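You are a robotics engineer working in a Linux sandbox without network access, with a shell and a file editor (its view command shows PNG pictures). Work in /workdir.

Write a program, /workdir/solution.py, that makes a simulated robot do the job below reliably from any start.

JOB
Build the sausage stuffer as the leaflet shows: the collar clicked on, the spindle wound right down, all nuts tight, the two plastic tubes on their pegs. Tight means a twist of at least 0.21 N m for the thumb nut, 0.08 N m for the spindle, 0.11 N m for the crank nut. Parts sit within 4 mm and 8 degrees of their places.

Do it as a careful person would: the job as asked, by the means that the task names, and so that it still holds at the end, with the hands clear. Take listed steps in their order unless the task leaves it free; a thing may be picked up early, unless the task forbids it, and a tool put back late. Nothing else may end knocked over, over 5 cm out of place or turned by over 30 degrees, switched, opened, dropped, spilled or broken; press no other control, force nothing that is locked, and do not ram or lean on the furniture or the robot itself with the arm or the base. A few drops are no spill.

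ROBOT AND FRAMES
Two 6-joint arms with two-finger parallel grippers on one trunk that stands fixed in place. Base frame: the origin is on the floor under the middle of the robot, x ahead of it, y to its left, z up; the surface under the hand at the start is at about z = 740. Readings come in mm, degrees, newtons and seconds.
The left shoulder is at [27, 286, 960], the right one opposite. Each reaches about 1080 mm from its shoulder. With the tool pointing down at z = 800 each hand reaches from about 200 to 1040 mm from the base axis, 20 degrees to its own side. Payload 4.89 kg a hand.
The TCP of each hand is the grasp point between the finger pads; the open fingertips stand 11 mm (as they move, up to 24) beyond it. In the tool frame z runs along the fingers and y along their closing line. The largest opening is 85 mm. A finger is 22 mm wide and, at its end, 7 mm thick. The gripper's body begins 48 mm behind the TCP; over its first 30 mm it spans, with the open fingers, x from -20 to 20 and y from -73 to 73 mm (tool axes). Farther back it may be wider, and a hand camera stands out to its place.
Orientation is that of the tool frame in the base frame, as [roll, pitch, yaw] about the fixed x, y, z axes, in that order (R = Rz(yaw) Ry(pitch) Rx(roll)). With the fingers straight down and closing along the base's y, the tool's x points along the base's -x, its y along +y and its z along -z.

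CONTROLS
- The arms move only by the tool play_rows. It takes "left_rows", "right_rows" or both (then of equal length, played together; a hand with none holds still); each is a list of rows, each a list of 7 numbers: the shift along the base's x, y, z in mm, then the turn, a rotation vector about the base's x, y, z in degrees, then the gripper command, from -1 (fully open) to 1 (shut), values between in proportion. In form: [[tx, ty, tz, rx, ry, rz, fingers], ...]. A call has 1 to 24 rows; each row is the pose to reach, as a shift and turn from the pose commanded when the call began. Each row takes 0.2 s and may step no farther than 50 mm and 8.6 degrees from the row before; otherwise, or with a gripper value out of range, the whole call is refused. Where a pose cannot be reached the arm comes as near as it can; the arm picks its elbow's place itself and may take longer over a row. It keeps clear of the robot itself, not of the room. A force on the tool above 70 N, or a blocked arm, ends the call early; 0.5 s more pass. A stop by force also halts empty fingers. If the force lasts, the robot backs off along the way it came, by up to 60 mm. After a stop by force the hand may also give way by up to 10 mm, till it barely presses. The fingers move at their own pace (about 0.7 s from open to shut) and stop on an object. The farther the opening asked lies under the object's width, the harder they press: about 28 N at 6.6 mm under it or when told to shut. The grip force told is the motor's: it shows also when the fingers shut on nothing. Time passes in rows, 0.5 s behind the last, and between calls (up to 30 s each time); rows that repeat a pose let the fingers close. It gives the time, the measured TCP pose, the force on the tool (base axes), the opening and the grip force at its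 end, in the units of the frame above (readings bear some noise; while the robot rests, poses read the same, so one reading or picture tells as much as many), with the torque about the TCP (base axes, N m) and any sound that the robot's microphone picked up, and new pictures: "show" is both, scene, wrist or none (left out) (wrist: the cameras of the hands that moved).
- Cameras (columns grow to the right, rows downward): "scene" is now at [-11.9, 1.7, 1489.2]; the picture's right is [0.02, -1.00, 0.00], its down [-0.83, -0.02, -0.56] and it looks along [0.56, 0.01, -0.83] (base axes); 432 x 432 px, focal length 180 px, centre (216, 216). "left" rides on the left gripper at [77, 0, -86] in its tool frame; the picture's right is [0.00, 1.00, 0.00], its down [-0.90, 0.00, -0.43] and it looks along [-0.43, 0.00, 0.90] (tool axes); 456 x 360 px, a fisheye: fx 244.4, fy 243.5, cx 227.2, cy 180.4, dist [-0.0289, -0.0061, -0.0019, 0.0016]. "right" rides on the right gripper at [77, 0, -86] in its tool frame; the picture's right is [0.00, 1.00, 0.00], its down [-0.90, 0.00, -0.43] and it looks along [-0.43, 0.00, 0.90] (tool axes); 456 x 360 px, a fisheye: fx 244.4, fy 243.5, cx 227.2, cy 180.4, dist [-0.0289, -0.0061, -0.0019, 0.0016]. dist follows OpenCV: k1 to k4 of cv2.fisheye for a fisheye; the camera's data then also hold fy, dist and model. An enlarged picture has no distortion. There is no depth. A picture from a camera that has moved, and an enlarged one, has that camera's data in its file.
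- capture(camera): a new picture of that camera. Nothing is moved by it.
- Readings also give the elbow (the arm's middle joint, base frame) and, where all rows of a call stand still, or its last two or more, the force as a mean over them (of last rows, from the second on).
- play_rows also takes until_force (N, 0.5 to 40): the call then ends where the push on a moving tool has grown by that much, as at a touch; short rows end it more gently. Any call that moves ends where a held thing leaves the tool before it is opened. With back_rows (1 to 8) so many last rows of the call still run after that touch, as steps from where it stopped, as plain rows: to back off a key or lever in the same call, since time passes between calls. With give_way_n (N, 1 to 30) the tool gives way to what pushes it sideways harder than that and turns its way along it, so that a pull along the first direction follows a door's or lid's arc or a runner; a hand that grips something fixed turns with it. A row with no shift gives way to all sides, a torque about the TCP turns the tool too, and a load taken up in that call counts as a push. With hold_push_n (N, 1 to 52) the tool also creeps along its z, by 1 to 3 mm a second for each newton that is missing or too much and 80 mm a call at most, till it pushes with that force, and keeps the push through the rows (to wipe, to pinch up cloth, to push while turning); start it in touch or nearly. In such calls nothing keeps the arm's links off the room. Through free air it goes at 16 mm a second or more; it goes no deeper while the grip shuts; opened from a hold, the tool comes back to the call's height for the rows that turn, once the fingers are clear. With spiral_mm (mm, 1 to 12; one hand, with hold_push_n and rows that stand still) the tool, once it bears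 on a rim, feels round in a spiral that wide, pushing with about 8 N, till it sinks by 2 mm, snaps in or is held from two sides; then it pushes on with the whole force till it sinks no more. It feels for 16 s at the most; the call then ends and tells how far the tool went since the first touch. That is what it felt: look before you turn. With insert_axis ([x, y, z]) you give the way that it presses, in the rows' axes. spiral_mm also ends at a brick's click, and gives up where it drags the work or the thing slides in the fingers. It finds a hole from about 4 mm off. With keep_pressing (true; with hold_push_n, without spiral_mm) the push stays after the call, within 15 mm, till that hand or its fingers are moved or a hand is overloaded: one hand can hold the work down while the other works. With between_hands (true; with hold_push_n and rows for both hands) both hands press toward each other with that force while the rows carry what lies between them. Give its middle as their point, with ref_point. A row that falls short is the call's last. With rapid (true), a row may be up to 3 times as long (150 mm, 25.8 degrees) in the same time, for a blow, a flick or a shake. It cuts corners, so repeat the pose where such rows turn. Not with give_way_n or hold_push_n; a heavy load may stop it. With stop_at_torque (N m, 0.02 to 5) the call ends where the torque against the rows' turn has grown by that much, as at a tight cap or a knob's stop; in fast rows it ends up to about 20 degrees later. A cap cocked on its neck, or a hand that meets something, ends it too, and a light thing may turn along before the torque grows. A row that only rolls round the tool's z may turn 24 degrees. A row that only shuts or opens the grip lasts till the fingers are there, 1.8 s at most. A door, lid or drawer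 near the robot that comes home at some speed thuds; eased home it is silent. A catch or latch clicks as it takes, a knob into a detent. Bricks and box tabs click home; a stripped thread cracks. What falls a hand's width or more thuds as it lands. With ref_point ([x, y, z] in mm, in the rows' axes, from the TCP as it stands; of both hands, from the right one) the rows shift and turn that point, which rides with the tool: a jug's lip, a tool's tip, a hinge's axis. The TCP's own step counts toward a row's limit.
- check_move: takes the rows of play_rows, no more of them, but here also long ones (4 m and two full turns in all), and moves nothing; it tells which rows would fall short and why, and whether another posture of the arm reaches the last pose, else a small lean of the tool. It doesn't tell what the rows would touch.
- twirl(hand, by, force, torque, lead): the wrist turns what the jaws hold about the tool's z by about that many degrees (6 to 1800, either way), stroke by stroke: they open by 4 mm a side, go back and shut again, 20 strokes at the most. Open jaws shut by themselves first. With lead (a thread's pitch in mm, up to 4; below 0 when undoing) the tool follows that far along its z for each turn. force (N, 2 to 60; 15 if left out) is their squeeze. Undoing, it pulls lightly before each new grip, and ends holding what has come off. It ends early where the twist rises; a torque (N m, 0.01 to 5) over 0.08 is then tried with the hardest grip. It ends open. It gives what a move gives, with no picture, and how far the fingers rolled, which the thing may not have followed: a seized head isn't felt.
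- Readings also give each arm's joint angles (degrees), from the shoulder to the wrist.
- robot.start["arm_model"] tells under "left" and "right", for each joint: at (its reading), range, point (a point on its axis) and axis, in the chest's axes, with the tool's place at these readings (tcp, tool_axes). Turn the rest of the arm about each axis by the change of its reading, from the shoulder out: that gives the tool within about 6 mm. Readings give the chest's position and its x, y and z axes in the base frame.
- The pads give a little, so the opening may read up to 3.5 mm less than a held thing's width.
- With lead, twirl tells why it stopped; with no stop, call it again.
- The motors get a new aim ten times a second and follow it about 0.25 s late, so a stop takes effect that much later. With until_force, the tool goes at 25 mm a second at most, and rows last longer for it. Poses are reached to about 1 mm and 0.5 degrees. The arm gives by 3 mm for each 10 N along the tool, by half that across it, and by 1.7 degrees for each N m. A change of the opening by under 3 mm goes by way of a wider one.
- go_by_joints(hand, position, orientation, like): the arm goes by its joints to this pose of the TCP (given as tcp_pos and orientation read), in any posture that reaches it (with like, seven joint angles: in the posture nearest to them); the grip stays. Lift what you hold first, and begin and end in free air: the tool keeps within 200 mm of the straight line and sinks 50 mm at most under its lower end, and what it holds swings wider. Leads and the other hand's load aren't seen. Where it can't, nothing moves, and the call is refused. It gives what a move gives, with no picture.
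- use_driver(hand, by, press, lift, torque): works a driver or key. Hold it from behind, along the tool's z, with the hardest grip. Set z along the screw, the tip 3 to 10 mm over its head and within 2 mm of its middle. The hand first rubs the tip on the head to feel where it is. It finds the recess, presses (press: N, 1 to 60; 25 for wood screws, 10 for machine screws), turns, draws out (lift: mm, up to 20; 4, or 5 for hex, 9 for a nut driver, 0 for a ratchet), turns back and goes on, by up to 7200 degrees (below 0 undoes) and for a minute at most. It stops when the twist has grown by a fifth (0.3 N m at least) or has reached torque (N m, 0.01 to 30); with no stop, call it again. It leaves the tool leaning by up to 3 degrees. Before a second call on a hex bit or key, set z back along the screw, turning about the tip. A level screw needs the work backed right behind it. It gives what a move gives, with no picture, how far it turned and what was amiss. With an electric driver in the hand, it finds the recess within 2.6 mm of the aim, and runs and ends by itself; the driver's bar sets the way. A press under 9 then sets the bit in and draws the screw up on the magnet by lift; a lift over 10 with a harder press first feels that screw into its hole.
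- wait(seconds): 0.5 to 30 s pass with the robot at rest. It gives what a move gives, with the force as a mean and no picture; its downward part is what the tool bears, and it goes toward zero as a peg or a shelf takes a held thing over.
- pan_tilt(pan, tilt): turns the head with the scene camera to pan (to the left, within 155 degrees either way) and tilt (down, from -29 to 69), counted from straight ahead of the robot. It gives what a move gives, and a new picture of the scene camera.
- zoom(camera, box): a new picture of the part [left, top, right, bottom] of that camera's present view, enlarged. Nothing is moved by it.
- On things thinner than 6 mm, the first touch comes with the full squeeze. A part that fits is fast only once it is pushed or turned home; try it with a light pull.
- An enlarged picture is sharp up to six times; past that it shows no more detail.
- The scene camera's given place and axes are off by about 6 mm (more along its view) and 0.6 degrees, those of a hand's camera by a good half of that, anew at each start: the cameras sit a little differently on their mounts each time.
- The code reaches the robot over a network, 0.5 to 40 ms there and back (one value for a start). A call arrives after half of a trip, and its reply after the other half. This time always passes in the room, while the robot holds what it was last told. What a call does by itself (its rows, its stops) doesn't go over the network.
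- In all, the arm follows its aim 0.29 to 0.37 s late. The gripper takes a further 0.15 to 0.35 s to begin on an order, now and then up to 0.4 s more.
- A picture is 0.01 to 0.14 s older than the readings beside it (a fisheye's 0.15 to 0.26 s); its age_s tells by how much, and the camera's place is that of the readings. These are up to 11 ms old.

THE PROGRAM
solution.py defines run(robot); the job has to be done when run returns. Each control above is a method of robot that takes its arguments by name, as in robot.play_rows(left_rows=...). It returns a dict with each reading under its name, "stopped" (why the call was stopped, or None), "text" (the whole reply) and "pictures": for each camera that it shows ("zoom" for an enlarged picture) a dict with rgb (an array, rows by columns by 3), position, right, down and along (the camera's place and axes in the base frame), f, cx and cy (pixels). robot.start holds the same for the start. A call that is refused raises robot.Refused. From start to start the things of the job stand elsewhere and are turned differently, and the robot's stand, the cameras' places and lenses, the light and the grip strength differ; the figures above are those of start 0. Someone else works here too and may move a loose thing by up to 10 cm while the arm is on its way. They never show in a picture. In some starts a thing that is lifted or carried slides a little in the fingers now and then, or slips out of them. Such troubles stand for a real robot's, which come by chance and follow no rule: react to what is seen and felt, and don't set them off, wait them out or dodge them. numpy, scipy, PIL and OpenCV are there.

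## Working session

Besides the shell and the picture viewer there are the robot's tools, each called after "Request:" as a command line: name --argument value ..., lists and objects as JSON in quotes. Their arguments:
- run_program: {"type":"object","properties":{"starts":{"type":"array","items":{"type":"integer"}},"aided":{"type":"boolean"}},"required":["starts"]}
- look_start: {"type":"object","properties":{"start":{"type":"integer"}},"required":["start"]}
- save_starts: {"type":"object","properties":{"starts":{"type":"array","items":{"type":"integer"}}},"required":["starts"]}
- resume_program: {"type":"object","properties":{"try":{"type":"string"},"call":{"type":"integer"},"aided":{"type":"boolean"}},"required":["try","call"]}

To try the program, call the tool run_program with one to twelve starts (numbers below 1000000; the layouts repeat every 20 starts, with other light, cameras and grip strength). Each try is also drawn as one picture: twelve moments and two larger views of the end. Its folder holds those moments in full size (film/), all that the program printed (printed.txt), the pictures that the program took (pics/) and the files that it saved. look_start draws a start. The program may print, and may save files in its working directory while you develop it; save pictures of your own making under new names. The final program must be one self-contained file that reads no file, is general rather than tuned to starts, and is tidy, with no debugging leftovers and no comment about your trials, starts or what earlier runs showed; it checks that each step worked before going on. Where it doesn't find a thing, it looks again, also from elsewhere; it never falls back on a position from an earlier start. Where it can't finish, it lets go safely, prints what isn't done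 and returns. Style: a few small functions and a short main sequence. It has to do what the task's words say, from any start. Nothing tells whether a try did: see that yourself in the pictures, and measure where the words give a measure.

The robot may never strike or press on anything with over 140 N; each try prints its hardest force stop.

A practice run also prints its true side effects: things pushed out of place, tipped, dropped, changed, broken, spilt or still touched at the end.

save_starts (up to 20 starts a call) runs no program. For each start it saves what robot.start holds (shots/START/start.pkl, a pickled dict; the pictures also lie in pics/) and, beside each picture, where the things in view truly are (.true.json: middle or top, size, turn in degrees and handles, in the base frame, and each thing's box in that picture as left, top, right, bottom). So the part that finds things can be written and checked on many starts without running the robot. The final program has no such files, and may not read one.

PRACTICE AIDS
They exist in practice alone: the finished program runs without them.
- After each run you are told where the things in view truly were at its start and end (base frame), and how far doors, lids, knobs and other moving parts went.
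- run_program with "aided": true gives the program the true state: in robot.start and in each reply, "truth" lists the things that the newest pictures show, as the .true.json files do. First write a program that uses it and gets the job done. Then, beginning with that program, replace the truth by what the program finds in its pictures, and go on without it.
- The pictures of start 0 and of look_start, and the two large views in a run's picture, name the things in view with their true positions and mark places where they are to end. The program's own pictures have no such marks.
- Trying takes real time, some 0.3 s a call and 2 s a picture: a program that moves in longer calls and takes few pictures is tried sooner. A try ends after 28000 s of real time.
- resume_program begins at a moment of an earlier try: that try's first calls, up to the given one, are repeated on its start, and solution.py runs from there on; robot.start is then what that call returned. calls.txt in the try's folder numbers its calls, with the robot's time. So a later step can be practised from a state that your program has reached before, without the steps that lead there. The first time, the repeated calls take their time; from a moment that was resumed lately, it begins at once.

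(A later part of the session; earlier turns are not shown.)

```bash
cd /workdir; ls runs | tail -40 | tr '\n' ' '; echo; for r in runs/02[0-9]_start*; do echo "== $r $(grep -c '> take' $r/log.txt) takes"; grep -E "^ *[0-9]+ +[0-9.]+ (TROUBLE|SEARCH|FAILED)" $r/log.txt | cut -c1-110 | head -12; done; cat dev/log.py
```

```text
014_start104 014_start105 014_start106 014_start107 014_start108 014_start109 014_start110 015_start111 015_start112 015_start113 015_start114 015_start115 015_start116 015_start117 015_start118 015_start119 016_start2 017_start2 018_start2 019_start2 020_start2 021_start1 021_start2 022_start1 022_start14 022_start15 022_start2 022_start3 022_start4 022_start5 022_start9 023_start1 024_start1 024_start14 024_start15 024_start17 024_start2 024_start3 024_start5 024_start7 
== runs/020_start2  takes
== runs/021_start1 12 takes
 200  339.0 TROUBLE take the fingers missed it
 217  362.8 SEARCH seal [511.9 227.8 749.1] 130 -> [620.  227.5 769.5]
 232  386.7 SEARCH seal [619.3 136.4 749.1] 300 -> [721.7 -99.2 749.6]
 247  410.6 SEARCH seal [ 664.1 -136.7  749.1] 200 -> [ 680.3 -149.2  743.7]
 257  436.6 TROUBLE approach there is no room to grip it
 267  462.7 TROUBLE approach there is no room to grip it
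 277  490.0 TROUBLE approach there is no room to grip it
 287  522.4 TROUBLE approach there is no room to grip it
 303  555.6 SEARCH seal [ 669.1 -146.7  749.1] 130 -> [ 641.8 -131.8  754. ]
 320  583.9 SEARCH seal [619.3 136.4 749.1] 300 -> [ 730.7 -113.5  734.3]
 335  607.6 SEARCH seal [ 664.1 -136.7  749.1] 200 -> [ 668.9 -150.2  759.8]
 344  633.3 TROUBLE approach there is no room to grip it
== runs/021_start2 11 takes
 216  404.9 TROUBLE take the fingers missed it
 229  424.0 TROUBLE take the fingers missed it
 246  452.7 SEARCH seal [589.7 209.8 749.6] 130 -> [701.5  75.8 772.1]
 261  476.8 SEARCH seal [482.9 246.2 749.6] 300 -> [668.8   1.1 760.7]
 276  503.3 SEARCH seal [500.  -26.3 749.6] 200 -> [684.7 -28.7 760.2]
 294  534.4 SEARCH seal [ 483.3 -304.2  749.6] 300 -> [ 757.2 -269.8  754.9]
 300  544.7 TROUBLE locate it is nowhere to be seen
 311  561.6 SEARCH seal [589.7 209.8 749.6] 130 -> [446.5  57.6 756.8]
 321  582.4 TROUBLE take the fingers met something on the way to it
 334  602.1 TROUBLE take the fingers missed it
 351  627.6 SEARCH seal [428.2  51.  749.6] 130 -> [513.9 -28.  751.7]
 359  650.0 TROUBLE approach there is no room to grip it
== runs/022_start1 27 takes
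 335  583.0 TROUBLE approach there is no room to grip it
 345  621.8 TROUBLE approach there is no room to grip it
 355  663.7 TROUBLE approach there is no room to grip it
 355  663.7 FAILED collar [ 1.2 -0.9 -0.1] tilt 2.2 189s cpu 41
 713 1938.8 FAILED crank [0. 0. 0.] tilt 0.0 193s cpu 10
== runs/022_start14 6 takes
 217  399.7 TROUBLE hover there is no room to put it down
 219  402.1 TROUBLE hover there is no room to put it down
 221  405.8 TROUBLE hover there is no room to put it down
 223  409.6 TROUBLE hover there is no room to put it down
 225  413.4 TROUBLE hover there is no room to put it down
 227  417.1 TROUBLE hover there is no room to put it down
 229  420.8 TROUBLE hover there is no room to put it down
 231  424.6 TROUBLE hover there is no room to put it down
 231  424.6 FAILED seal plate [-71.4 363.2 -20.4] tilt 0.7 15s cpu 2
 233  428.4 TROUBLE hover there is no room to put it down
 235  432.2 TROUBLE hover there is no room to put it down
 237  435.9 TROUBLE hover there is no room to put it down
== runs/022_start15 37 takes
 165  292.3 TROUBLE take it has been moved
 182  318.1 SEARCH piston [647.  220.1 749.5] 130 -> [651.7 170.4 747.5]
 228  397.5 TROUBLE hover there is no room to put it down
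 230  399.5 TROUBLE hover there is no room to put it down
 232  401.2 TROUBLE hover there is no room to put it down
 234  405.0 TROUBLE hover there is no room to put it down
 236  410.5 TROUBLE hover there is no room to put it down
 238  414.4 TROUBLE hover there is no room to put it down
 240  418.1 TROUBLE hover there is no room to put it down
 242  421.8 TROUBLE hover there is no room to put it down
 242  421.8 FAILED seal plate [-108.1  454.6  -31.1] tilt 8.2 17s cpu 2
 244  425.7 TROUBLE hover there is no room to put it down
== runs/022_start2 7 takes
 167  295.6 TROUBLE hover it has slipped out of the fingers
 169  296.6 TROUBLE locate the left hand was stopped: stopped in row 1 (left hand): the held thing left the to
 178  308.1 SEARCH piston [597.1 320.4 749.6] 130 -> [595.3 319.8 748.7]
 244  431.7 TROUBLE hover there is no room to put it down
 246  435.4 TROUBLE hover there is no room to put it down
 248  439.0 TROUBLE hover there is no room to put it down
 250  442.9 TROUBLE hover there is no room to put it down
 252  446.6 TROUBLE hover there is no room to put it down
 254  450.6 TROUBLE hover there is no room to put it down
 256  454.3 TROUBLE hover there is no room to put it down
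 256  454.3 FAILED seal plate [ -4.5 346.8 -19.6] tilt 0.8 15s cpu 2
 258  458.0 TROUBLE hover there is no room to put it down
== runs/022_start3 6 takes
 203  342.8 TROUBLE take the fingers met something on the way to it
 218  365.0 TROUBLE hover it has slipped out of the fingers
 227  380.9 SEARCH seal [ 508.6 -160.9  749.6] 130 -> [ 508.7 -159.   740.1]
== runs/022_start4 5 takes
 132  244.6 TROUBLE take the fingers missed it
 149  269.8 SEARCH steel tube [436.8  37.2 749.3] 130 -> [468.6  13.4 764.7]
 174  312.8 TROUBLE check_host the base has been moved
 188  333.0 TROUBLE check_host the base has been moved
 202  352.9 TROUBLE check_host the base has been moved
== runs/022_start5 14 takes
 201  337.2 TROUBLE hover it has slipped out of the fingers
 211  354.4 SEARCH seal [442.4 308.2 749.5] 130 -> [438.  307.8 753.1]
 224  379.9 TROUBLE hover there is no room to put it down
 226  381.7 TROUBLE hover there is no room to put it down
 228  383.6 TROUBLE hover there is no room to put it down
 230  385.5 TROUBLE hover there is no room to put it down
 232  387.4 TROUBLE hover there is no room to put it down
 234  389.2 TROUBLE hover there is no room to put it down
 236  391.0 TROUBLE hover there is no room to put it down
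 236  391.0 FAILED seal plate [-27.9 381.6 -20.4] tilt 13.1 7s cpu 2
 238  392.8 TROUBLE hover there is no room to put it down
 240  394.6 TROUBLE hover there is no room to put it down
== runs/022_start9 20 takes
 105  189.3 TROUBLE hover it has slipped out of the fingers
 114  201.8 SEARCH steel tube [476.4   5.6 748.7] 130 -> [450.2  22.9 757.4]
 216  385.9 TROUBLE take it has been moved
 231  408.1 SEARCH seal [404.7 415.  748.7] 130 -> [429.1 472.9 740.7]
 244  441.1 TROUBLE hover there is no room to put it down
 246  444.9 TROUBLE hover there is no room to put it down
 248  448.7 TROUBLE hover there is no room to put it down
 250  452.5 TROUBLE hover there is no room to put it down
 252  456.2 TROUBLE hover there is no room to put it down
 254  460.0 TROUBLE hover there is no room to put it down
 256  463.6 TROUBLE hover there is no room to put it down
 256  463.6 FAILED seal plate [-62.1 357.  -19. ] tilt 8.8 15s cpu 2
== runs/023_start1 0 takes
== runs/024_start1 9 takes
 317  549.1 TROUBLE put the left hand fell short of its aim
 328  564.4 SEARCH collar [476.8  85.3 749.2] 130 -> [345.3 -63.9 774.7]
 344  590.7 SEARCH collar [619.3 136.5 749.2] 300 -> [ 429.4 -156.   772.5]
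 359  617.8 SEARCH collar [ 664.2 -136.7  749.2] 200 -> [ 686.2 -291.3  741. ]
 377  647.2 SEARCH collar [ 635.6 -403.9  749.2] 300 -> [ 683.  -447.8  753.3]
 383  658.9 TROUBLE locate it is nowhere to be seen
 394  675.1 SEARCH collar [476.8  85.3 749.2] 130 -> [333.4 -59.4 769.5]
 410  700.9 SEARCH collar [619.3 136.5 749.2] 300 -> [ 417.2 -167.6  738.5]
 425  727.8 SEARCH collar [ 664.2 -136.7  749.2] 200 -> [ 686.9 -291.3  741.3]
 443  756.5 SEARCH collar [ 635.6 -403.9  749.2] 300 -> [ 449.8 -388.4  738.2]
 449  768.1 TROUBLE locate it is nowhere to be seen
 460  783.9 SEARCH collar [476.8  85.3 749.2] 130 -> [343.1 -43.9 782.5]
== runs/024_start14 8 takes
 166  281.3 TROUBLE hover it has slipped out of the fingers
 175  293.3 SEARCH piston [646.  166.5 749.4] 130 -> [650.2 172.  748. ]
 306  504.0 TROUBLE put the left hand fell short of its aim
 317  519.1 SEARCH collar [522.8  57.7 749.4] 130 -> [638.  212.4 767. ]
 332  543.9 SEARCH collar [534.2  96.  749.4] 300 -> [ 316.7 -203.2  712. ]
 347  571.7 SEARCH collar [ 566.2 -163.1  749.4] 200 -> [ 440.6 -304.5  742. ]
 365  600.7 SEARCH collar [ 534.6 -454.   749.4] 300 -> [ 558.2 -598.2  742.7]
 371  612.2 TROUBLE locate it is nowhere to be seen
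 382  628.9 SEARCH collar [522.8  57.7 749.4] 130 -> [388.4 187.  751.6]
 397  654.1 SEARCH collar [534.2  96.  749.4] 300 -> [ 316.9 -170.7  750.1]
 412  682.3 SEARCH collar [ 566.2 -163.1  749.4] 200 -> [ 442.4 -305.9  742. ]
 430  711.4 SEARCH collar [ 534.6 -454.   749.4] 300 -> [ 560.6 -595.1  740.9]
== runs/024_start15 9 takes
 132  250.7 TROUBLE hover it has slipped out of the fingers
 134  251.6 TROUBLE locate the left hand was stopped: stopped in row 1 (left hand): the held thing left the to
 143  264.4 SEARCH fork [553.9  60.8 749.5] 130 -> [554.9  63.6 747.2]
 244  440.4 TROUBLE hover it has slipped out of the fingers
 253  452.8 SEARCH seal plate [540.9 227.9 749.5] 130 -> [457.7 315.1 745. ]
 316  557.3 TROUBLE put the left hand fell short of its aim
 327  572.8 SEARCH collar [425.9  90.6 749.5] 130 -> [307.3 -30.8 773.3]
 343  600.2 SEARCH collar [534.3 145.8 749.5] 300 -> [ 330.2 -118.2  760.4]
 358  627.8 SEARCH collar [ 568.4 -139.2  749.5] 200 -> [ 397.9 -272.7  740.4]
 376  657.1 SEARCH collar [ 534.1 -404.   749.5] 300 -> [ 400.8 -274.3  738.4]
 382  669.5 TROUBLE locate it is nowhere to be seen
 393  685.8 SEARCH collar [425.9  90.6 749.5] 130 -> [291.3 -38.8 772. ]
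== runs/024_start17 9 takes
 322  538.9 TROUBLE put the left hand fell short of its aim
 333  554.8 SEARCH collar [363.5 287.2 749.2] 130 -> [490.8 161.4 755.6]
 348  580.8 SEARCH collar [484.3 296.  749.2] 300 -> [188.6 149.3 759.3]
 363  608.3 SEARCH collar [521.7  30.7 749.2] 200 -> [ 323.9 -101.6  752.8]
 381  639.6 SEARCH collar [ 485.  -254.   749.2] 300 -> [ 267.9 -321.4  745.7]
 404  653.6 TROUBLE locate it is nowhere to be seen
 415  668.9 SEARCH collar [363.5 287.2 749.2] 130 -> [263.5 285.7 750.6]
 432  694.6 SEARCH collar [484.3 296.  749.2] 300 -> [167.7  76.7 729.3]
 448  722.7 SEARCH collar [521.7  30.7 749.2] 200 -> [ 313.9 -113.1  749.2]
 465  751.6 SEARCH collar [ 485.  -254.   749.2] 300 -> [ 400.1 -250.2  755.5]
 471  763.4 TROUBLE locate it is nowhere to be seen
 482  778.7 SEARCH collar [363.5 287.2 749.2] 130 -> [213.7 411.7 753.2]
== runs/024_start2 9 takes
 216  375.8 TROUBLE take it has been moved
 231  397.6 SEARCH seal [590.2 214.8 749.4] 130 -> [545.7 220.7 748.8]
 328  551.7 TROUBLE put the left hand fell short of its aim
 339  567.4 SEARCH collar [481.7 247.  749.4] 130 -> [340.9 375.9 781.6]
 354  592.8 SEARCH collar [483.  246.2 749.4] 300 -> [183.7  79.5 742.2]
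 370  620.7 SEARCH collar [500.1 -26.3 749.4] 200 -> [ 532.1 -201.1  745.7]
 388  651.4 SEARCH collar [ 483.4 -304.1  749.4] 300 -> [ 264.1 -359.8  736.8]
 408  651.4 TROUBLE locate the right hand finds no place to look from
 428  651.4 TROUBLE locate the right hand finds no place to look from
 448  651.4 TROUBLE locate the right hand finds no place to look from
 468  651.4 TROUBLE locate the right hand finds no place to look from
 488  651.4 TROUBLE locate the right hand finds no place to look from
== runs/024_start3 7 takes
== runs/024_start5 8 takes
 134  232.7 TROUBLE hover it has slipped out of the fingers
 143  244.9 SEARCH fork [603.6 150.5 749.8] 130 -> [611.5 160.  762.2]
 154  265.2 TROUBLE take the fingers missed it
 239  383.6 FAILED fork [128.9 183.   -6.8] tilt 90.0 171s cpu 18
== runs/024_start7 10 takes
 104  193.0 TROUBLE hover it has slipped out of the fingers
 119  215.6 SEARCH steel tube [491.9  22.  749.8] 130 -> [495.8  89.2 773.1]
 224  396.4 TROUBLE take the fingers missed it
 363  611.1 TROUBLE put the left hand fell short of its aim
 374  627.3 SEARCH collar [662.6 180.3 749.8] 130 -> [779.3 153.4 769.7]
 389  653.8 SEARCH collar [534.2 295.9 749.8] 300 -> [408.6 -28.4 748.7]
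 404  681.2 SEARCH collar [580.   20.  749.8] 200 -> [411.3 -24.7 742.8]
 421  711.3 SEARCH collar [ 534.1 -254.   749.8] 300 -> [403.5 -38.5 750.8]
 429  728.7 TROUBLE locate it is nowhere to be seen
 439  744.6 SEARCH collar [662.6 180.3 749.8] 130 -> [760.5 164.1 762.9]
 454  769.9 SEARCH collar [534.2 295.9 749.8] 300 -> [409.4 -10.3 752.6]
 469  797.2 SEARCH collar [580.   20.  749.8] 200 -> [409.7 -27.4 741.2]
import pickle,time,sys,re,os
np.set_printoptions(precision=1,suppress=True,linewidth=200)
LOG=[]; FITS=[]; STATE={'t':0,'n':0,'bench':None,'f':None}
def log(*a):
    if STATE['f'] is None: STATE['f']=open('log.txt','w')
    print(f"{STATE['n']:4d} {STATE['t']:6.1f}",*a,file=STATE['f'],flush=True)
KNOWN=re.compile(r'^(t|(left|right)_(tcp_pos|orientation|wrist_force|torque|opening|grip_force|joint angles|elbow)|chest \w+|head pan, tilt|stopped|truth):.*$',re.M)
class Spy:
    def __init__(s,r): s.r=r; s.start=r.start; s.Refused=r.Refused
    def __getattr__(s,name):
        def call(**kw):
            rep=getattr(s.r,name)(**kw); STATE['n']+=1; STATE['t']=rep.get('t',STATE['t'])
            if name=='twirl' and 'fingers rolled' not in rep:
                log('KEYS',list(rep)); rep['fingers rolled']=float(re.search(r'fingers rolled: (\S+)',rep['text'])[1])
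            if name=='check_move':
                if 'short' in rep['text']: log('    check',rep['text'][:110])
            elif name not in('zoom','capture'):
                h=kw.get('hand') or ('left' if 'left_rows' in kw else 'right'); rows=kw.get(h+'_rows')
                opt={k:(np.round(v,2).tolist() if not isinstance(v,str) else v) for k,v in kw.items() if not k.endswith('_rows') and k!='hand'}
                extra=' '.join(l for l in KNOWN.sub('',rep['text']).split('\n') if l.strip() and 'joints allow' not in l)
                log('   ',name if name!='play_rows' else f'{len(rows)}r {np.array(rows[-1][:6])}',h[0],opt or '','->',np.array(rep[h+'_tcp_pos']),'F',np.array(rep[h+'_wrist_force']),'w',rep[h+'_opening'],rep[h+'_grip_force'],('STOP '+str(rep['stopped'])) if rep['stopped'] else '',extra[:400])
            return rep
        return call
def model_name(m):
    return next((k for k,v in globals().items() if v is m),'?')
def jpg(a): return cv2.imencode('.jpg',a[...,::-1],[1,93])[1].tobytes()
_fit=fit
def fit(model,pose,views,others=(),*a,**k):
    p,s=_fit(model,pose,views,others,*a,**k); caller=sys._getframe(1).f_code.co_name
    d=step_to(pose,p)
    if 'axes' in k: d=np.r_[d[:3]@k['axes'],d[3:]@k['axes']]
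    log(f'fit#{len(FITS)}',caller,model_name(model),'sup %.2f'%s,'moved',d,'at',p[:3,3],'tilt %.1f'%angle(p[:3,2],UP))
    FITS.append(dict(model=model_name(model),start=pose,pose=p,support=s,caller=caller,others=[(model_name(m),q) for m,q in others],args=a,kw=k,views=[keep(v) for v in views]))
    return p,s
VIEWS={}
WIDTHS={}; _gripper=gripper
def gripper(w): m=_gripper(w); WIDTHS[id(m)]=w; return m
def keep(v):
    if not hasattr(v,'key'):
        v.key=len(VIEWS); VIEWS[v.key]=dict(picture={**v.picture,'rgb':jpg(v.rgb)},screens=[(WIDTHS[id(m)],q) for m,q in v.screens[:1]])
    VIEWS[v.key].update(pose=v.pose,f=v.f); return v.key
def dump(): pickle.dump((FITS,VIEWS),open('fits.pkl','wb'))
_View_init=View.__init__
def snapshot(b):
    return dict(table=b.table,poses=[t.pose for t in (b.base,b.leaflet,b.boards[1],b.boards[-1])],parts=[(p.pose,p.placed) for p in b.parts],hands={s:(h.error,h.white) for s,h in b.hands.items()})
def restore(b,s):
    b.table=s['table']; b.unseen.pose=None
    for t,p in zip((b.base,b.leaflet,b.boards[1],b.boards[-1]),s['poses']): t.pose=p
    for t,(p,d) in zip(b.parts,s['parts']): t.pose,t.placed=p,d
    for k,(e,w) in s['hands'].items(): b.hands[k].error,b.hands[k].white=e,w
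def traced(f):
    def g(*a,**k):
        names=[x.name for x in a if isinstance(x,Thing)]; c=time.process_time()
        log('>',f.__name__,*names)
        try: return f(*a,**k)
        except Trouble as e:
            if not getattr(e,'told',0): log('TROUBLE',f.__name__,e); e.told=1
            raise
    return g
for _n in TRACE if 'TRACE' in globals() else ('locate','approach','take','hover','feed','click','screw','put','set_aside','recover','check_host','finish'):
    if _n in globals(): globals()[_n]=traced(globals()[_n])
_install=install; SNAPS={}
_approach=approach
def approach(bench,part,places):
    r=_approach(bench,part,places); T=part.pose@r[1].pose
    log('grip cost %.1f lean %.0f open %.0f back %d room %.0f'%(r[1].cost,angle(T[:3,2],-UP),r[1].opening,r[2],12/np.exp(crowding(bench.terrain(part),T,max(r[1].opening,r[1].width))/3)),r[0].name); return r
_hover=hover
def hover(bench,hand,places):
    r=_hover(bench,hand,places); log('place',r.pose[:3,3],'final' if r.final else 'ASIDE %.0f'%r.cost,'lean %.0f'%angle(hand.pose[:3,2],-UP),'misfit %.1f %.1f'%r.misfit(held_pose(hand))); return r
_feed=feed
def feed(hand,place):
    r=_feed(hand,place); log('fed to %.1f'%place.height(held_pose(hand))); return r
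_find=Bench.find
def find(self,part,views,clues,middle,reach,home=None):
    _find(self,part,views,clues,middle,reach,home)
    if self.unseen.pose is None: log('SEARCH',part.name,middle,reach,'->',part.pose[:3,3])
Bench.find=find
_coloured=coloured
def coloured(*a):
    r=_coloured(*a)
    if not r: log('NOT COLOURED')
    return r
ATTEMPTS=OPT.get('attempts',ATTEMPTS)
class Enough(BaseException): pass
def install(bench,part):
    k=bench.parts.index(part)
    if k<OPT.get('first',0) or k in OPT.get('skip',()): return True
    if k not in SNAPS: SNAPS[k]=dict(n=STATE['n']+OPT.get('call',0),state=snapshot(bench),start={k:v for k,v in STATE['start'].items() if k!='truth'})
    if k>OPT.get('last',99): raise Enough
    t,c=STATE['t'],time.process_time(); log('=====',k,part.name)
    r=_install(bench,part)
    if part.pose is not None:
        e=inv(seats(bench,part)[0].pose)@part.pose
        log('done' if r else 'FAILED',part.name,e[:3,3],'tilt %.1f'%angle(e[:3,2],UP),'%.0fs cpu %.0f'%(STATE['t']-t,time.process_time()-c))
    return r or OPT.get('goon',False)
_prepare=prepare
def prepare(bench):
    STATE['bench']=bench
    if 'state' in OPT: restore(bench,OPT['state'])
    else: _prepare(bench)
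    log('prepared cpu %.0f rss %d'%(time.process_time(),__import__('resource').getrusage(0).ru_maxrss//1024))
_run=run
def run(robot):
    import traceback
    spy=Spy(robot); spy.start=dict(robot.start)
    if 'state' in OPT:
        spy.start.update(arm_model=OPT['arm_model'],pictures={})
        for n in ('left','right'):
            T=shift(*spy.start[n+'_tcp_pos'])@turn('xyz',*spy.start[n+'_orientation'])@OPT['mount'][n]
            spy.start['pictures'][n]={**OPT['lens'][n],'rgb':np.zeros((360,456,3),np.uint8),'position':T[:3,3],'right':T[:3,0],'down':T[:3,1],'along':T[:3,2]}
    STATE['start']={**spy.start,'pictures':{n:{k:v for k,v in p.items() if k!='rgb'} for n,p in spy.start['pictures'].items()}}
    try: _run(spy)
    except Enough: pass
    except Exception as e:
        tb=traceback.extract_tb(e.__traceback__)
        print('CRASH',repr(e)[:300],[(f.name,f.lineno) for f in tb][-6:]); log('CRASH',traceback.format_exc())
    dump(); pickle.dump(SNAPS,open('snaps.pkl','wb'))
    print('t %.0f cpu %.0f rss %d'%(STATE['t'],time.process_time(),__import__('resource').getrusage(0).ru_maxrss//1024))grep: runs/020_start2/log.txt: No such file or directory
grep: runs/020_start2/log.txt: No such file or directory
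```

```bash
cd /workdir; for r in runs/02[1-4]_start*; do [ -f $r/log.txt ] || continue; grep -B8 "TROUBLE.*slipped" $r/log.txt | grep -E " [0-9]+r \[|TROUBLE" | sed -e "s/  */ /g; s/left_mean.*//; s/(left hand): the held thing left the tool.*heard/heard/; s/(left hand): the held thing.*//" | cut -c1-170 | sed "s|^|$(basename $r) |"; done; cat runs/024_start15/printed.txt | head -20; ls runs/024_start15
```

```text
022_start15  800 2350.9 11r [ 0.7 -0.2 -33. -0.3 0.8 -20.4] r {'until_force': 4.0} -> [ 567.8 -140.5 941.9] F [0. 0.2 0.2] w 43.7 0.1 
022_start15  801 2353.8 2r [0. 0. 0. 0. 0. 0.] r -> [ 567.9 -139.9 942.1] F [ 1.5 4.1 -0.5] w 29.2 39.1 
022_start15  802 2356.3 4r [ 0. 0. 30. 0. 0. 0.] r -> [ 567.6 -140.7 972.2] F [ 0.5 0.5 -0.2] w 20.8 0.1 STOP stopped in row 4 (right hand): the held thing left the tool; the command
022_start15  802 2356.3 TROUBLE hover it has slipped out of the fingers
022_start2  165 292.5 8r [ -0.4 0. -34.8 0. 0.1 -0.6] l {'until_force': 4.0} -> [595.3 320.7 838.5] F [-0.7 -0.4 0. ] w 29.9 0.0 
022_start2  166 294.0 2r [0. 0. 0. 0. 0. 0.] l -> [595.2 320.7 838.2] F [0.1 0.3 0.8] w 15.9 28.6 
022_start2  167 295.6 4r [ 0. 0. 30. 0. 0. 0.] l -> [595.8 320.4 869.1] F [-0.1 0.6 0.4] w 6.1 0.1 
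022_start2  167 295.6 TROUBLE hover it has slipped out of the fingers
022_start3  218 365.0 TROUBLE hover it has slipped out of the fingers
022_start5  201 337.2 TROUBLE hover it has slipped out of the fingers
022_start5  248 406.4 TROUBLE hover it has slipped out of the fingers
022_start9  100 184.0 8r [ -1. -0.5 -35.3 0.4 0.1 -0. ] l {'until_force': 4.0} -> [429.9 140.3 783.3] F [ 0.2 -0.5 0.1] w 33.9 0.0 
022_start9  101 185.4 2r [0. 0. 0. 0. 0. 0.] l -> [431.1 140.2 783.3] F [-0.4 -1. 0.5] w 20.4 28.1 
022_start9  102 187.0 4r [ 0. 0. 30. 0. 0. 0.] l -> [430.6 140.2 812.8] F [-0.6 -0.5 -0.2] w 20.4 28.0 
022_start9  105 189.3 10r [ -8. -149.9 -21.7 -0.2 -0.2 -5.6] l -> [427. 7.8 851.3] F [-0.9 -0.9 0.2] w 10.7 0.1 STOP stopped in row 8 heard: thud stopped in row 8 
022_start9  105 189.3 TROUBLE hover it has slipped out of the fingers
024_start14  162 275.9 10r [ 0.8 0.6 -35.1 -0.1 -0. -0.4] l {'until_force': 4.0} -> [647.7 170.7 838.4] F [ 0.5 0.5 -0.8] w 30.1 0.1 
024_start14  163 277.6 2r [0. 0. 0. 0. 0. 0.] l -> [647.7 170.7 838.5] F [1.2 0.6 0.2] w 16.0 26.5 
024_start14  164 279.1 4r [ 0. 0. 30. 0. 0. 0.] l -> [647.3 170.6 868.6] F [-0.2 -0.6 -1.7] w 16.0 27.1 
024_start14  166 281.3 23r [ -80.9 -334.6 79.9 0.3 -0.5 -88.2] l -> [ 647.2 167.3 1028.4] F [-0.4 1.4 -0.5] w 6.0 0.1 STOP stopped in row 7 
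024_start14  166 281.3 TROUBLE hover it has slipped out of the fingers
024_start15  130 247.4 9r [ 0.5 1.4 -35.8 -0.2 0.8 -0. ] l {'until_force': 4.0} -> [555.4 60.4 812.4] F [-0.3 0.2 0.4] w 72.7 0.1 
024_start15  131 249.1 2r [0. 0. 0. 0. 0. 0.] l -> [555.4 60.4 812.7] F [0.6 0.7 1.4] w 58.9 32.8 
024_start15  132 250.7 4r [ 0. 0. 30. 0. 0. 0.] l -> [554.2 60.3 842.3] F [-0.9 0.5 -0.5] w 49.6 0.0 
024_start15  132 250.7 TROUBLE hover it has slipped out of the fingers
024_start15  240 433.8 9r [ -0.7 -3.3 -34.3 0.1 0.2 0.3] l {'until_force': 4.0} -> [461.8 319.8 776.2] F [ 0.4 -1.7 0.5] w 42.1 0.1 
024_start15  241 436.0 2r [0. 0. 0. 0. 0. 0.] l -> [461.7 319.8 776.3] F [ 0.2 -0.4 -0.7] w 27.1 39.6 
024_start15  242 437.5 4r [ 0. 0. 30. 0. 0. 0.] l -> [462.5 319.7 806.1] F [ 0.2 1.2 -1.3] w 27.1 38.7 
024_start15  244 440.4 22r [ 105.7 -460.4 95.5 6. -1.2 -9.3] l -> [540.9 231.1 995.7] F [-0.6 0.1 0. ] w 21.6 0.0 STOP stopped in row 10 heard: thud stopped in row 10 
024_start15  244 440.4 TROUBLE hover it has slipped out of the fingers
024_start5  130 227.5 9r [ 0.1 0.7 -34.4 0.2 0.3 0.1] l {'until_force': 4.0} -> [608.6 161.1 811.8] F [-0.1 0.8 -0.9] w 72.8 0.0 
024_start5  131 229.1 2r [0. 0. 0. 0. 0. 0.] l -> [608.6 161. 811.8] F [0.8 0.1 0.9] w 58.5 29.5 
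024_start5  132 230.6 4r [ 0. 0. 30. 0. 0. 0.] l -> [608.4 161.2 841.2] F [ 0.7 -0.2 -0.2] w 58.5 28.9 
024_start5  134 232.7 18r [ -73.1 -186.1 17.8 -0.1 -0.3 -1.2] l -> [ 605.1 150.4 1001.5] F [-0.1 0.2 -0.1] w 53.2 0.1 STOP stopped in row 7 
024_start5  134 232.7 TROUBLE hover it has slipped out of the fingers
024_start7  100 187.1 10r [ -0.8 0.3 -34.6 0.2 -0.4 0.4] l {'until_force': 4.0} -> [435.6 190.2 782.6] F [ 0.2 0.7 -0.3] w 34.0 0.0 
024_start7  101 188.8 2r [0. 0. 0. 0. 0. 0.] l -> [435.5 190.2 782.5] F [ 0.3 -0.1 -0.6] w 20.4 33.5 
024_start7  102 190.4 4r [ 0. 0. 30. 0. 0. 0.] l -> [435.7 189.6 812.8] F [-0.8 0.1 -1.1] w 20.4 33.6 
024_start7  104 193.0 10r [ 3.7 -169.7 -21.8 0.1 -0.1 -0.3] l -> [440.9 21.8 816. ] F [-0.2 -0.2 -0.5] w 10.9 0.0 STOP stopped in row 10 
024_start7  104 193.0 TROUBLE hover it has slipped out of the fingers
Trouble with the fork: it has slipped out of the fingers.
Trouble with the fork: the left hand was stopped: stopped in row 1 (left hand): the held thing left the tool; the commanded pose is now the measured one.
Trouble with the seal plate: it has slipped out of the fingers.
Trouble with the collar: the left hand fell short of its aim.
Trouble with the collar: it is nowhere to be seen.
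Trouble with the collar: it is nowhere to be seen.
Trouble with the collar: it is nowhere to be seen.
Trouble with the collar: it is nowhere to be seen.
Trouble with the collar: it is nowhere to be seen.
Not done: collar, spacer, spacer, bridge, washer, washer, thumb nut, thumb nut, spindle, crank, crank nut, white tube, black tube
t 1121 cpu 184 rss 288
calls.txt
film
film.png
fits.pkl
log.txt
pics
printed.txt
snaps.pkl
solution.py
```

```bash
cd /workdir; cat src/a_geometry.py; cat dev/t_plan.py; cat dev/tools.py; cat dev/par.sh
```

```text
"""Builds the sausage stuffer of the leaflet.

Every part is known as a small solid model. The head camera finds the parts, the hand cameras
fit the models' edges to measure them on the table, in the fingers and in place, and each
grip and each insertion is chosen for its clearance and checked by touch and by sight.
"""
import dataclasses
import functools
import heapq
import itertools

import cv2
import numpy as np
from scipy.spatial import KDTree
from scipy.spatial.transform import Rotation

inv, norm = np.linalg.inv, np.linalg.norm


# ---------------------------------------------------------------- poses

def shift(x=0.0, y=0.0, z=0.0):
    pose = np.eye(4)
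    pose[:3, 3] = x, y, z
    return pose


def pose_of(position, axes):
    pose = shift(*position)
    pose[:3, :3] = axes
    return pose


def turn(order, *degrees):
    angles = degrees if len(order) > 1 else degrees[0]
    return pose_of((0, 0, 0), Rotation.from_euler(order, angles, degrees=True).as_matrix())


def apply(pose, points):
    return np.asarray(points) @ pose[:3, :3].T + pose[:3, 3]


def unit(vectors):
    return vectors / (norm(vectors, axis=-1, keepdims=True) + 1e-12)


def nudged(pose, step):
    """The pose shifted by step[:3] and turned about its origin by the rotation vector step[3:]."""
    return pose_of(pose[:3, 3] + step[:3], cv2.Rodrigues(np.radians(step[3:]))[0] @ pose[:3, :3])


def step_to(start, end):
    rotation = Rotation.from_matrix(end[:3, :3] @ start[:3, :3].T)
    return np.r_[end[:3, 3] - start[:3, 3], rotation.as_rotvec(degrees=True)]


def angle(a, b):
    return np.degrees(np.arccos(np.clip(unit(np.asarray(a, float)) @ unit(np.asarray(b, float)), -1, 1)))


def heading(vector):
    return np.degrees(np.arctan2(vector[1], vector[0]))


def best_first(options, *costs):
    """The options with their summed costs, cheapest first; a cost is asked only while the option may be the best."""
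    heap = [(0.0, 0.0, 0, k) for k in range(len(options))]
    while heap:
        _, total, asked, k = heapq.heappop(heap)
        if asked == len(costs):
            yield options[k], total
        elif (cost := costs[asked](*options[k])) < np.inf:
            heapq.heappush(heap, (total + cost - 0.3 * asked, total + cost, asked + 1, k))


UP = np.array([0.0, 0.0, 1.0])
DOWN = turn("y", 180)


# ---------------------------------------------------------------- solids

def circle(radius, x=0.0, y=0.0, first=0, last=360):
    angles = np.radians(np.linspace(first, last, int(abs(last - first) / 10) + 1))
    return [(x + radius * np.cos(a), y + radius * np.sin(a)) for a in angles]


def oblong(length, width, x=0.0, y=0.0, rounding=0.0):
    corners = enumerate(((1, 1), (-1, 1), (-1, -1), (1, -1)))
    return [point for k, (i, j) in corners
            for point in circle(rounding, x + i * (length / 2 - rounding), y + j * (width / 2 - rounding),
                                90 * k, 90 * k + 90)]


def trace(loop, spacing):
    """Evenly spaced points round a closed outline, and its direction at each."""
    closed = np.vstack([loop, loop[:1]])
    sides = np.diff(closed, axis=0)
    ends = np.r_[0, np.cumsum(norm(sides, axis=1))]
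    count = max(int(ends[-1] / spacing), 8)
    along = (np.arange(count) + 0.5) * ends[-1] / count
    side = np.searchsorted(ends, along) - 1
    return closed[side] + unit(sides[side]) * (along - ends[side])[:, None], unit(sides[side])


def corners(loop):
    before, after = unit(loop - np.roll(loop, 1, 0)), unit(np.roll(loop, -1, 0) - loop)
    return loop[(before * after).sum(1) < 0.9]


def at_height(flat, z):
    return np.column_stack([flat, np.broadcast_to(z, len(flat))])


class Solid:
    """A turned piece (one loop of r, z) or, with a span of z, a flat one (outline and holes in x, y)."""
    GRAIN = 4

    def __init__(self, colour, *loops, span=None, at=np.eye(4), spacing=2.0):
        loops = [np.array(loop, float) for loop in loops]
        self.loops = [loop[norm(loop - np.roll(loop, 1, 0), axis=1) > 1e-6] for loop in loops]
        self.colour, self.span, self.at, self.spacing = colour, span, at, spacing
        low, high = self.loops[0].min(0), self.loops[0].max(0)
        if span:
            self.box = np.array([[*low, span[0]], [*high, span[1]]])
        else:
            self.box = np.array([[-high[0], -high[0], low[1]], [high[0], high[0], high[1]]])
        self.origin = low - 1
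        section = np.zeros(((high - low + 2) * self.GRAIN).astype(int)[::-1], np.uint8)
        cv2.fillPoly(section, [np.rint((loop - self.origin) * self.GRAIN).astype(int) for loop in self.loops], 1)
        self.section = cv2.erode(section, np.ones((5, 5), np.uint8)) > 0
        self.edges, self.tangents, self.skin = self._flat() if span else self._turned()

    def _flat(self):
        edges, tangents, skin = [], [], []
        levels = np.linspace(*self.span, int((self.span[1] - self.span[0]) / self.spacing) + 2)
        for loop in self.loops:
            points, directions = trace(loop, self.spacing)
            edges += [at_height(points, z) for z in self.span]
            tangents += [at_height(directions, 0)] * 2
            skin += [at_height(points, z) for z in levels]
            for z in levels[1:-1]:
                edges.append(at_height(corners(loop), z))
                tangents.append(np.tile(UP, (len(edges[-1]), 1)))
        stride = int(self.spacing * self.GRAIN)
        face = np.argwhere(self.section[::stride, ::stride])[:, ::-1] * stride / self.GRAIN + self.origin
        return np.vstack(edges), np.vstack(tangents), np.vstack(skin + [at_height(face, z) for z in self.span])

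    def _turned(self):
        def ring(r, z):
            angles = np.linspace(0, 2 * np.pi, int(2 * np.pi * r / self.spacing) + 6, endpoint=False)
            return at_height(r * np.column_stack([np.cos(angles), np.sin(angles)]), z)

        points, directions = trace(self.loops[0], self.spacing)
        wall = (np.abs(directions[:, 1]) > 0.3) & (points[:, 0] > 0)
        self.wall = points[wall], directions[wall]
        edges = np.vstack([ring(r, z) for r, z in corners(self.loops[0]) if r > 0])
        return edges, unit(np.cross(UP, edges)), np.vstack([ring(r, z) for r, z in points if r > 0])

    def contour(self, eye):
        """Points and directions of the creases and, on a turned piece, of the outline seen from the eye."""
        points, tangents = [self.edges], [self.tangents]
        if not self.span:
            eye = apply(inv(self.at), eye)
            (r, z), (dr, dz) = self.wall[0].T, self.wall[1].T
            cosine = (r + (eye[2] - z) * dr / dz) / (np.hypot(*eye[:2]) + 1e-9)
            seen = np.abs(cosine) < 0.95
            for side in (1, -1):
                angles = np.arctan2(eye[1], eye[0]) + side * np.arccos(cosine[seen])
                outward = np.column_stack([np.cos(angles), np.sin(angles)])
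                points.append(at_height(outward * r[seen, None], z[seen]))
                tangents.append(at_height(outward * dr[seen, None], dz[seen]))
        return apply(self.at, np.vstack(points)), np.vstack(tangents) @ self.at[:3, :3].T

    def hides(self, points, eye):
        """Which of the points this piece hides from the eye."""
        starts = apply(inv(self.at), points)
        rays = unit(apply(inv(self.at), eye) - starts) + 1e-9
        crossings = (self.box[:, None] + np.array([0.4, -0.4])[:, None, None] - starts) / rays
        near, far = np.maximum(crossings.min(0).max(1), 0.8), crossings.max(0).min(1)
        hit = far > near
        if hit.any():
            fractions = np.linspace(0, 1, int((far - near)[hit].max() / 1.2) + 2)
            along = near[hit, None] + (far - near)[hit, None] * fractions
            x, y, z = starts[hit].T[:, :, None] + along * rays[hit].T[:, :, None]
            u, v = (x, y) if self.span else (np.maximum(np.hypot(x, y), 0.8), z)
            column = ((u - self.origin[0]) * self.GRAIN + 0.5).astype(int).clip(0, self.section.shape[1] - 1)
            row = ((v - self.origin[1]) * self.GRAIN + 0.5).astype(int).clip(0, self.section.shape[0] - 1)
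            hit[hit] = self.section[row, column].any(1)
        return hit


class Model:
    """The shape of a thing, as a list of solids."""

    def __init__(self, *solids):
        self.solids = solids
        self.skin = np.vstack([apply(solid.at, solid.skin) for solid in solids])
        self.colours = np.concatenate([[solid.colour] * len(solid.skin) for solid in solids])
        self.middle = (self.skin.min(0) + self.skin.max(0)) / 2
        self.radius = norm(self.skin - self.middle, axis=1).max()

    def hides(self, pose, points, eye):
        points, eye = apply(inv(pose), points), apply(inv(pose), eye)
        hidden = np.zeros(len(points), bool)
        in_line = norm(np.cross(unit(eye - points), self.middle - points), axis=1) < self.radius + 2
        for solid in self.solids:
            asked = in_line & ~hidden
            if asked.any():
                hidden[asked] = solid.hides(points[asked], eye)
        return hidden

    def contour(self, pose, eye):
        pieces = [solid.contour(apply(inv(pose), eye)) for solid in self.solids]
        points, tangents = (np.vstack(column) for column in zip(*pieces))
        return apply(pose, points), tangents @ pose[:3, :3].T


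def rod(colour, *profile, **options):
    """A turned piece without a bore."""
    return Solid(colour, [(0, profile[0][1]), *profile, (0, profile[-1][1])], **options)


def sleeve(colour, inner, outer, bottom, top, **options):
    return Solid(colour, [(inner, bottom), (outer, bottom), (outer, top), (inner, top)], **options)


def block(colour, length, width, x, y, bottom, top, **options):
    return Solid(colour, oblong(length, width, x, y), span=(bottom, top), **options)
def blocked(T):
    w=apply(T,(0,0,-250)); return w[0]<335 and 290<abs(w[1])<530 and T[2,3]<800
for i in eval(sys.argv[1]):
    b=layout(i); out=[]; t0=time.process_time()
    for k,part in enumerate(b.parts):
        jobs=[(o,False) for o in in_the_way(b,part)]+[(part,True)]
        for p,final in jobs:
          for rnd in range(4):
            t=time.process_time(); places=(seats(b,p) if final else [])+sidings(b,p); p.pose=squared(p); side=b.side_of(p.pose[:3,3],p.side); got=None
            for s in (side,-side):
                h=b.hands[s]; got=next(((T,g,c) for (T,g),c in approaches(h,b.terrain(p),p,places) if not blocked(T)),None)
                if got: break
            if not got: out.append(f'{k}:{p.name} NOGRIP'); p.pose=seats(b,p)[0].pose; break
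            T,g,c=got; ter=b.terrain(p); cr=crowding(ter,T,max(g.opening,g.width))
            (U,pl),c2=next(destinations(h,ter,g,inv(g.pose),places)); cr2=crowding(ter,U,max(g.width,g.parting)); p.pose=pl.pose
            m=lambda c:round(12/np.exp(c/3))
            if not pl.final or g.cost>=3 or m(cr)<3 or s!=p.side or time.process_time()-t>4 or len(sys.argv)>2:
                out.append(f"{k}:{p.name}{'' if s==p.side else ' OTHER'} g{g.cost:.1f} lean{angle(T[:3,2],-UP):.0f}>{angle(U[:3,2],-UP):.0f} room{m(cr)}>{m(cr2)} {'' if pl.final else 'ASIDE%.0f'%pl.cost} {time.process_time()-t:.0f}s")
            if pl.final or not final: break
        part.placed=True
    print(i,'cpu %.0f'%(time.process_time()-t0),'; '.join(out),flush=True)
import pickle,sys,time,glob
sys.path.insert(0,'/workdir/dev')
from show import grid
np.set_printoptions(precision=2,suppress=True,linewidth=170)
def overlay(view,shapes,scale=2,others=(),col=(0,255,0),crop=None):
    im=cv2.resize(view.rgb,None,fx=scale,fy=scale,interpolation=cv2.INTER_CUBIC)
    allp=[]
    for m,p in shapes:
        pts,_=visible_contour(m,p,view,[s for s in [*shapes,*others] if s[1] is not p],most=3000)
        px=(view.project(apply(p,pts))+.5)*scale-.5; allp.append(px)
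        for u,v in px: cv2.circle(im,(int(round(u*8)),int(round(v*8))),6,col,-1,cv2.LINE_AA,3)
    if crop and len(np.vstack(allp)):
        a=np.vstack(allp); c=(a.min(0)+a.max(0))/2; h=int((a.max(0)-a.min(0)).max()/2*crop)+4
        im=cv2.getRectSubPix(im,(2*h,2*h),(float(c[0]),float(c[1])))
    return im
def ortho(view,T,w,h,res=4,step=10):
    """picture of the plane z=0 of frame T; x to the right, y up; grid ticks"""
    xs=np.arange(w[0],w[1],1/res); ys=np.arange(h[1],h[0],-1/res); X,Y=np.meshgrid(xs,ys)
    px=view.project(apply(T,np.stack([X,Y,0*X],-1))).astype(np.float32)
    im=cv2.remap(view.rgb,px,None,cv2.INTER_CUBIC).copy()
    for x in range(int(np.ceil(w[0]/step))*step,int(w[1]),step):
        u=int((x-w[0])*res); cv2.putText(im,str(x),(u-8,10),0,.33,(255,255,255),1,cv2.LINE_AA)
        for y in range(int(np.ceil(h[0]/step))*step,int(h[1]),step):
            v=int((h[1]-y)*res); cv2.drawMarker(im,(u,v),(0,255,255),cv2.MARKER_CROSS,3)
            cv2.putText(im,str(y),(0,v+3),0,.33,(255,255,255),1,cv2.LINE_AA)
    return im
def PP(T): return f"{T[:3,3]} rpy {Rotation.from_matrix(T[:3,:3]).as_euler('xyz',degrees=True)}"
from scipy.spatial import cKDTree
def shapefit(build,prm,groups,reaches=(3,2,1.2,.7,.5,.4),fixed=(),cams=None,focal=False,verbose=True):
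    """groups: list of dict(pose,views,slack,others). cams: {name: correction} refined if given (view.hand, view.given)"""
    prm=dict(prm); keys=[k for k in prm if k not in fixed]; p0=dict(prm)
    for g in groups: g['start']=g['pose']
    names=list(cams) if cams else []; fs={n:0. for n in names}
    n=len(keys)+6*len(groups)+7*len(names)
    for reach in reaches:
      for it in range(2):
        m=build(**prm); ms=[build(**{**prm,k:prm[k]+.1}) for k in keys]
        H=np.zeros((n,n)); b=np.zeros(n); W=[]
        for i,k in enumerate(keys): H[i,i]+=1/2**2; b[i]+=(p0[k]-prm[k])/2**2
        for gi,g in enumerate(groups):
            o=len(keys)+6*gi; S=np.diag(1/np.array(g.get('slack',FREE),float)**2); H[o:o+6,o:o+6]+=S; b[o:o+6]+=S@step_to(g['pose'],g['start'])
            T=g['pose']
            for v in g['views']:
                pts,tan=visible_contour(m,T,v,g.get('others',()),most=3000)
                if len(pts)<8: continue
                pts=apply(T,pts); tan=tan@T[:3,:3].T
                ac,gap,w=v.find_edges(pts,tan,reach); J=np.zeros((len(pts),n)); W.append(w)
                for i,mm in enumerate(ms):
                    q,qt=mm.contour(T,v.eye)
                    _,j=cKDTree(np.hstack([q,5*qt])).query(np.hstack([pts,5*tan])); d=q[j]-pts
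                    mt=unit(qt[j]+tan); d=d-mt*(d*mt).sum(1,keepdims=True)
                    J[:,i]=np.clip((d*ac).sum(1)/.1,-2,2)*(norm(d,axis=1)<.4)
                J[:,o:o+6]=lever(pts,ac,T[:3,3])
                if cams:
                    c=len(keys)+6*len(groups)+7*names.index(v.hand)
                    J[:,c:c+6]=-lever(apply(inv(v.given),pts),ac@v.given[:3,:3],cams[v.hand][:3,3])
                    if focal: J[:,c+6]=.01*(apply(inv(v.pose),pts)[:,:2]*(ac@v.pose[:3,:3])[:,:2]).sum(1)
                H+=J.T*w@J/reach**2; b+=J.T@(w*gap)/reach**2
        st=np.linalg.solve(H+1e-2*np.eye(n),b)
        for i,k in enumerate(keys): prm[k]+=st[i]
        for gi,g in enumerate(groups): g['pose']=nudged(g['pose'],st[len(keys)+6*gi:][:6])
        for ci,nm in enumerate(names):
            s=st[len(keys)+6*len(groups)+7*ci:][:7]; cams[nm]=nudged(cams[nm],s[:6]); fs[nm]+=s[6]
            for g in groups:
                for v in g['views']:
                    if v.hand==nm: v.pose=v.given@cams[nm]; v.f*=1+.01*s[6]
    if verbose:
        sd=np.sqrt(np.diag(np.linalg.inv(H+1e-2*np.eye(n))))
        print(' '.join(f'{k}={prm[k]:.2f}'+('?' if sd[i]>.15 else '') for i,k in enumerate(keys)),'support %.2f'%np.concatenate(W).mean())
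        for g in groups: print('  ',PP(g['pose']))
        for nm in names: print('  ',nm,step_to(np.eye(4),cams[nm]),'f%%: %.2f'%fs[nm])
    return prm,build(**prm)
def mkview(p,cams=None):
    v=View(p,cams[p['hand']] if cams else np.zeros(7)); v.given=camera_pose(p); v.hand=p['hand']; v.tag=p.get('tag'); return v
def dataset(i):
    f=(glob.glob(f'/workdir/runs/01[45]_start{100+i}/data.pkl')+glob.glob(f'/workdir/runs/013_start{i}/data.pkl'))[0]
    return pickle.load(open(f,'rb'))
def hview(p,error): return View(p,error,[(gripper(round(float(p['opening']))),p['tcp'])])
import functools
@functools.cache
def SET(): return pickle.load(open('/workdir/dev/set.pkl','rb'))
def sviews(i,n,kind='survey'): d=SET()[i][n]; return [hview(p,d['error']) for p in d[kind]]
def save(ims,cols,name='v/a.png',size=None):
    size=size or ims[0].shape[1::-1]
    ims=[cv2.resize(i,size,interpolation=cv2.INTER_AREA) for i in ims]
    while len(ims)%cols: ims.append(0*ims[0])
    cv2.imwrite(name,np.vstack([np.hstack(ims[i:i+cols]) for i in range(0,len(ims),cols)])[...,::-1])
def white_of(i,n): return np.percentile(np.vstack([p['rgb'][::4,::4].reshape(-1,3) for p in SET()[i][n]['cal']]),80,axis=0)
def spins(rest,step=15,span=360): return [turn('z',a)@rest for a in range(0,span,step)]
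@functools.cache
def fits(run):
    F,vs=pickle.load(open(f'/workdir/runs/{run}/fits.pkl','rb'))
    def mk(d):
        v=View({**d['picture'],'rgb':cv2.imdecode(np.frombuffer(d['picture']['rgb'],np.uint8),1)[...,::-1].copy()},screens=[(gripper(w),q) for w,q in d['screens']]); v.pose=d['pose']; v.eye=v.pose[:3,3]; v.f=d['f']; return v
    mk=functools.cache(lambda i,mk=mk:mk(vs[i]))
    for f in F: f['get']=lambda f=f:[mk(i) for i in f['views']]; f['m']=globals().get(f['model']); f['o']=[(globals()[n],q) for n,q in f['others'] if n!='?']
    return F
def showfits(run,ids,cols=6,size=300,key='pose',name='v/a.png'):
    ims=[]
    for k in ids:
        f=fits(run)[k]
        for v in f['get']():
            im=cv2.resize(overlay(v,[(f['m'],f[key])],others=f['o'],scale=2),(size,size),interpolation=cv2.INTER_AREA); cv2.putText(im,f"{k} {f['caller']} {f['support']:.2f}",(3,14),0,.5,(255,255,0),1,cv2.LINE_AA); ims.append(im)
    save(ims,cols,name)
FOUND_ORDER={'left':[None,None,0,3,4,5,1,2,6],'right':[None,None,9,15,7,8,18,12,13,16,10,11,17,14]}
class FakeRobot:
    Refused=KeyError
    def __init__(s,st): s.start=st
@functools.cache
def FOUND(): return {**pickle.load(open('/workdir/dev/found0.pkl','rb')),**pickle.load(open('/workdir/dev/found10.pkl','rb'))}
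def layout(i):
    d=SET()[i]; b=Bench(FakeRobot(d['start'])); b.unseen.pose=None
    b.base.pose=d['left']['base']; b.table=b.base.pose[2,3]
    for n,s in (('left',1),('right',-1)):
        L=FOUND()[i,n]; dz=shift(z=b.table-d[n]['base'][2,3]); b.leaflet.pose=dz@L[0]; b.boards[s].pose=dz@L[1]
        for k,p in zip(FOUND_ORDER[n][2:],L[2:]): b.parts[k].pose=dz@p@(shift(z=-4.7) if k in (12,13) else np.eye(4))
    return b
#!/bin/bash
# par.sh script "args1" "args2"
cd /workdir; (./py.sh $2 < $1 > /tmp/o1 2>&1 & ./py.sh $3 < $1 > /tmp/o2 2>&1; wait); cat /tmp/o1 /tmp/o2
```

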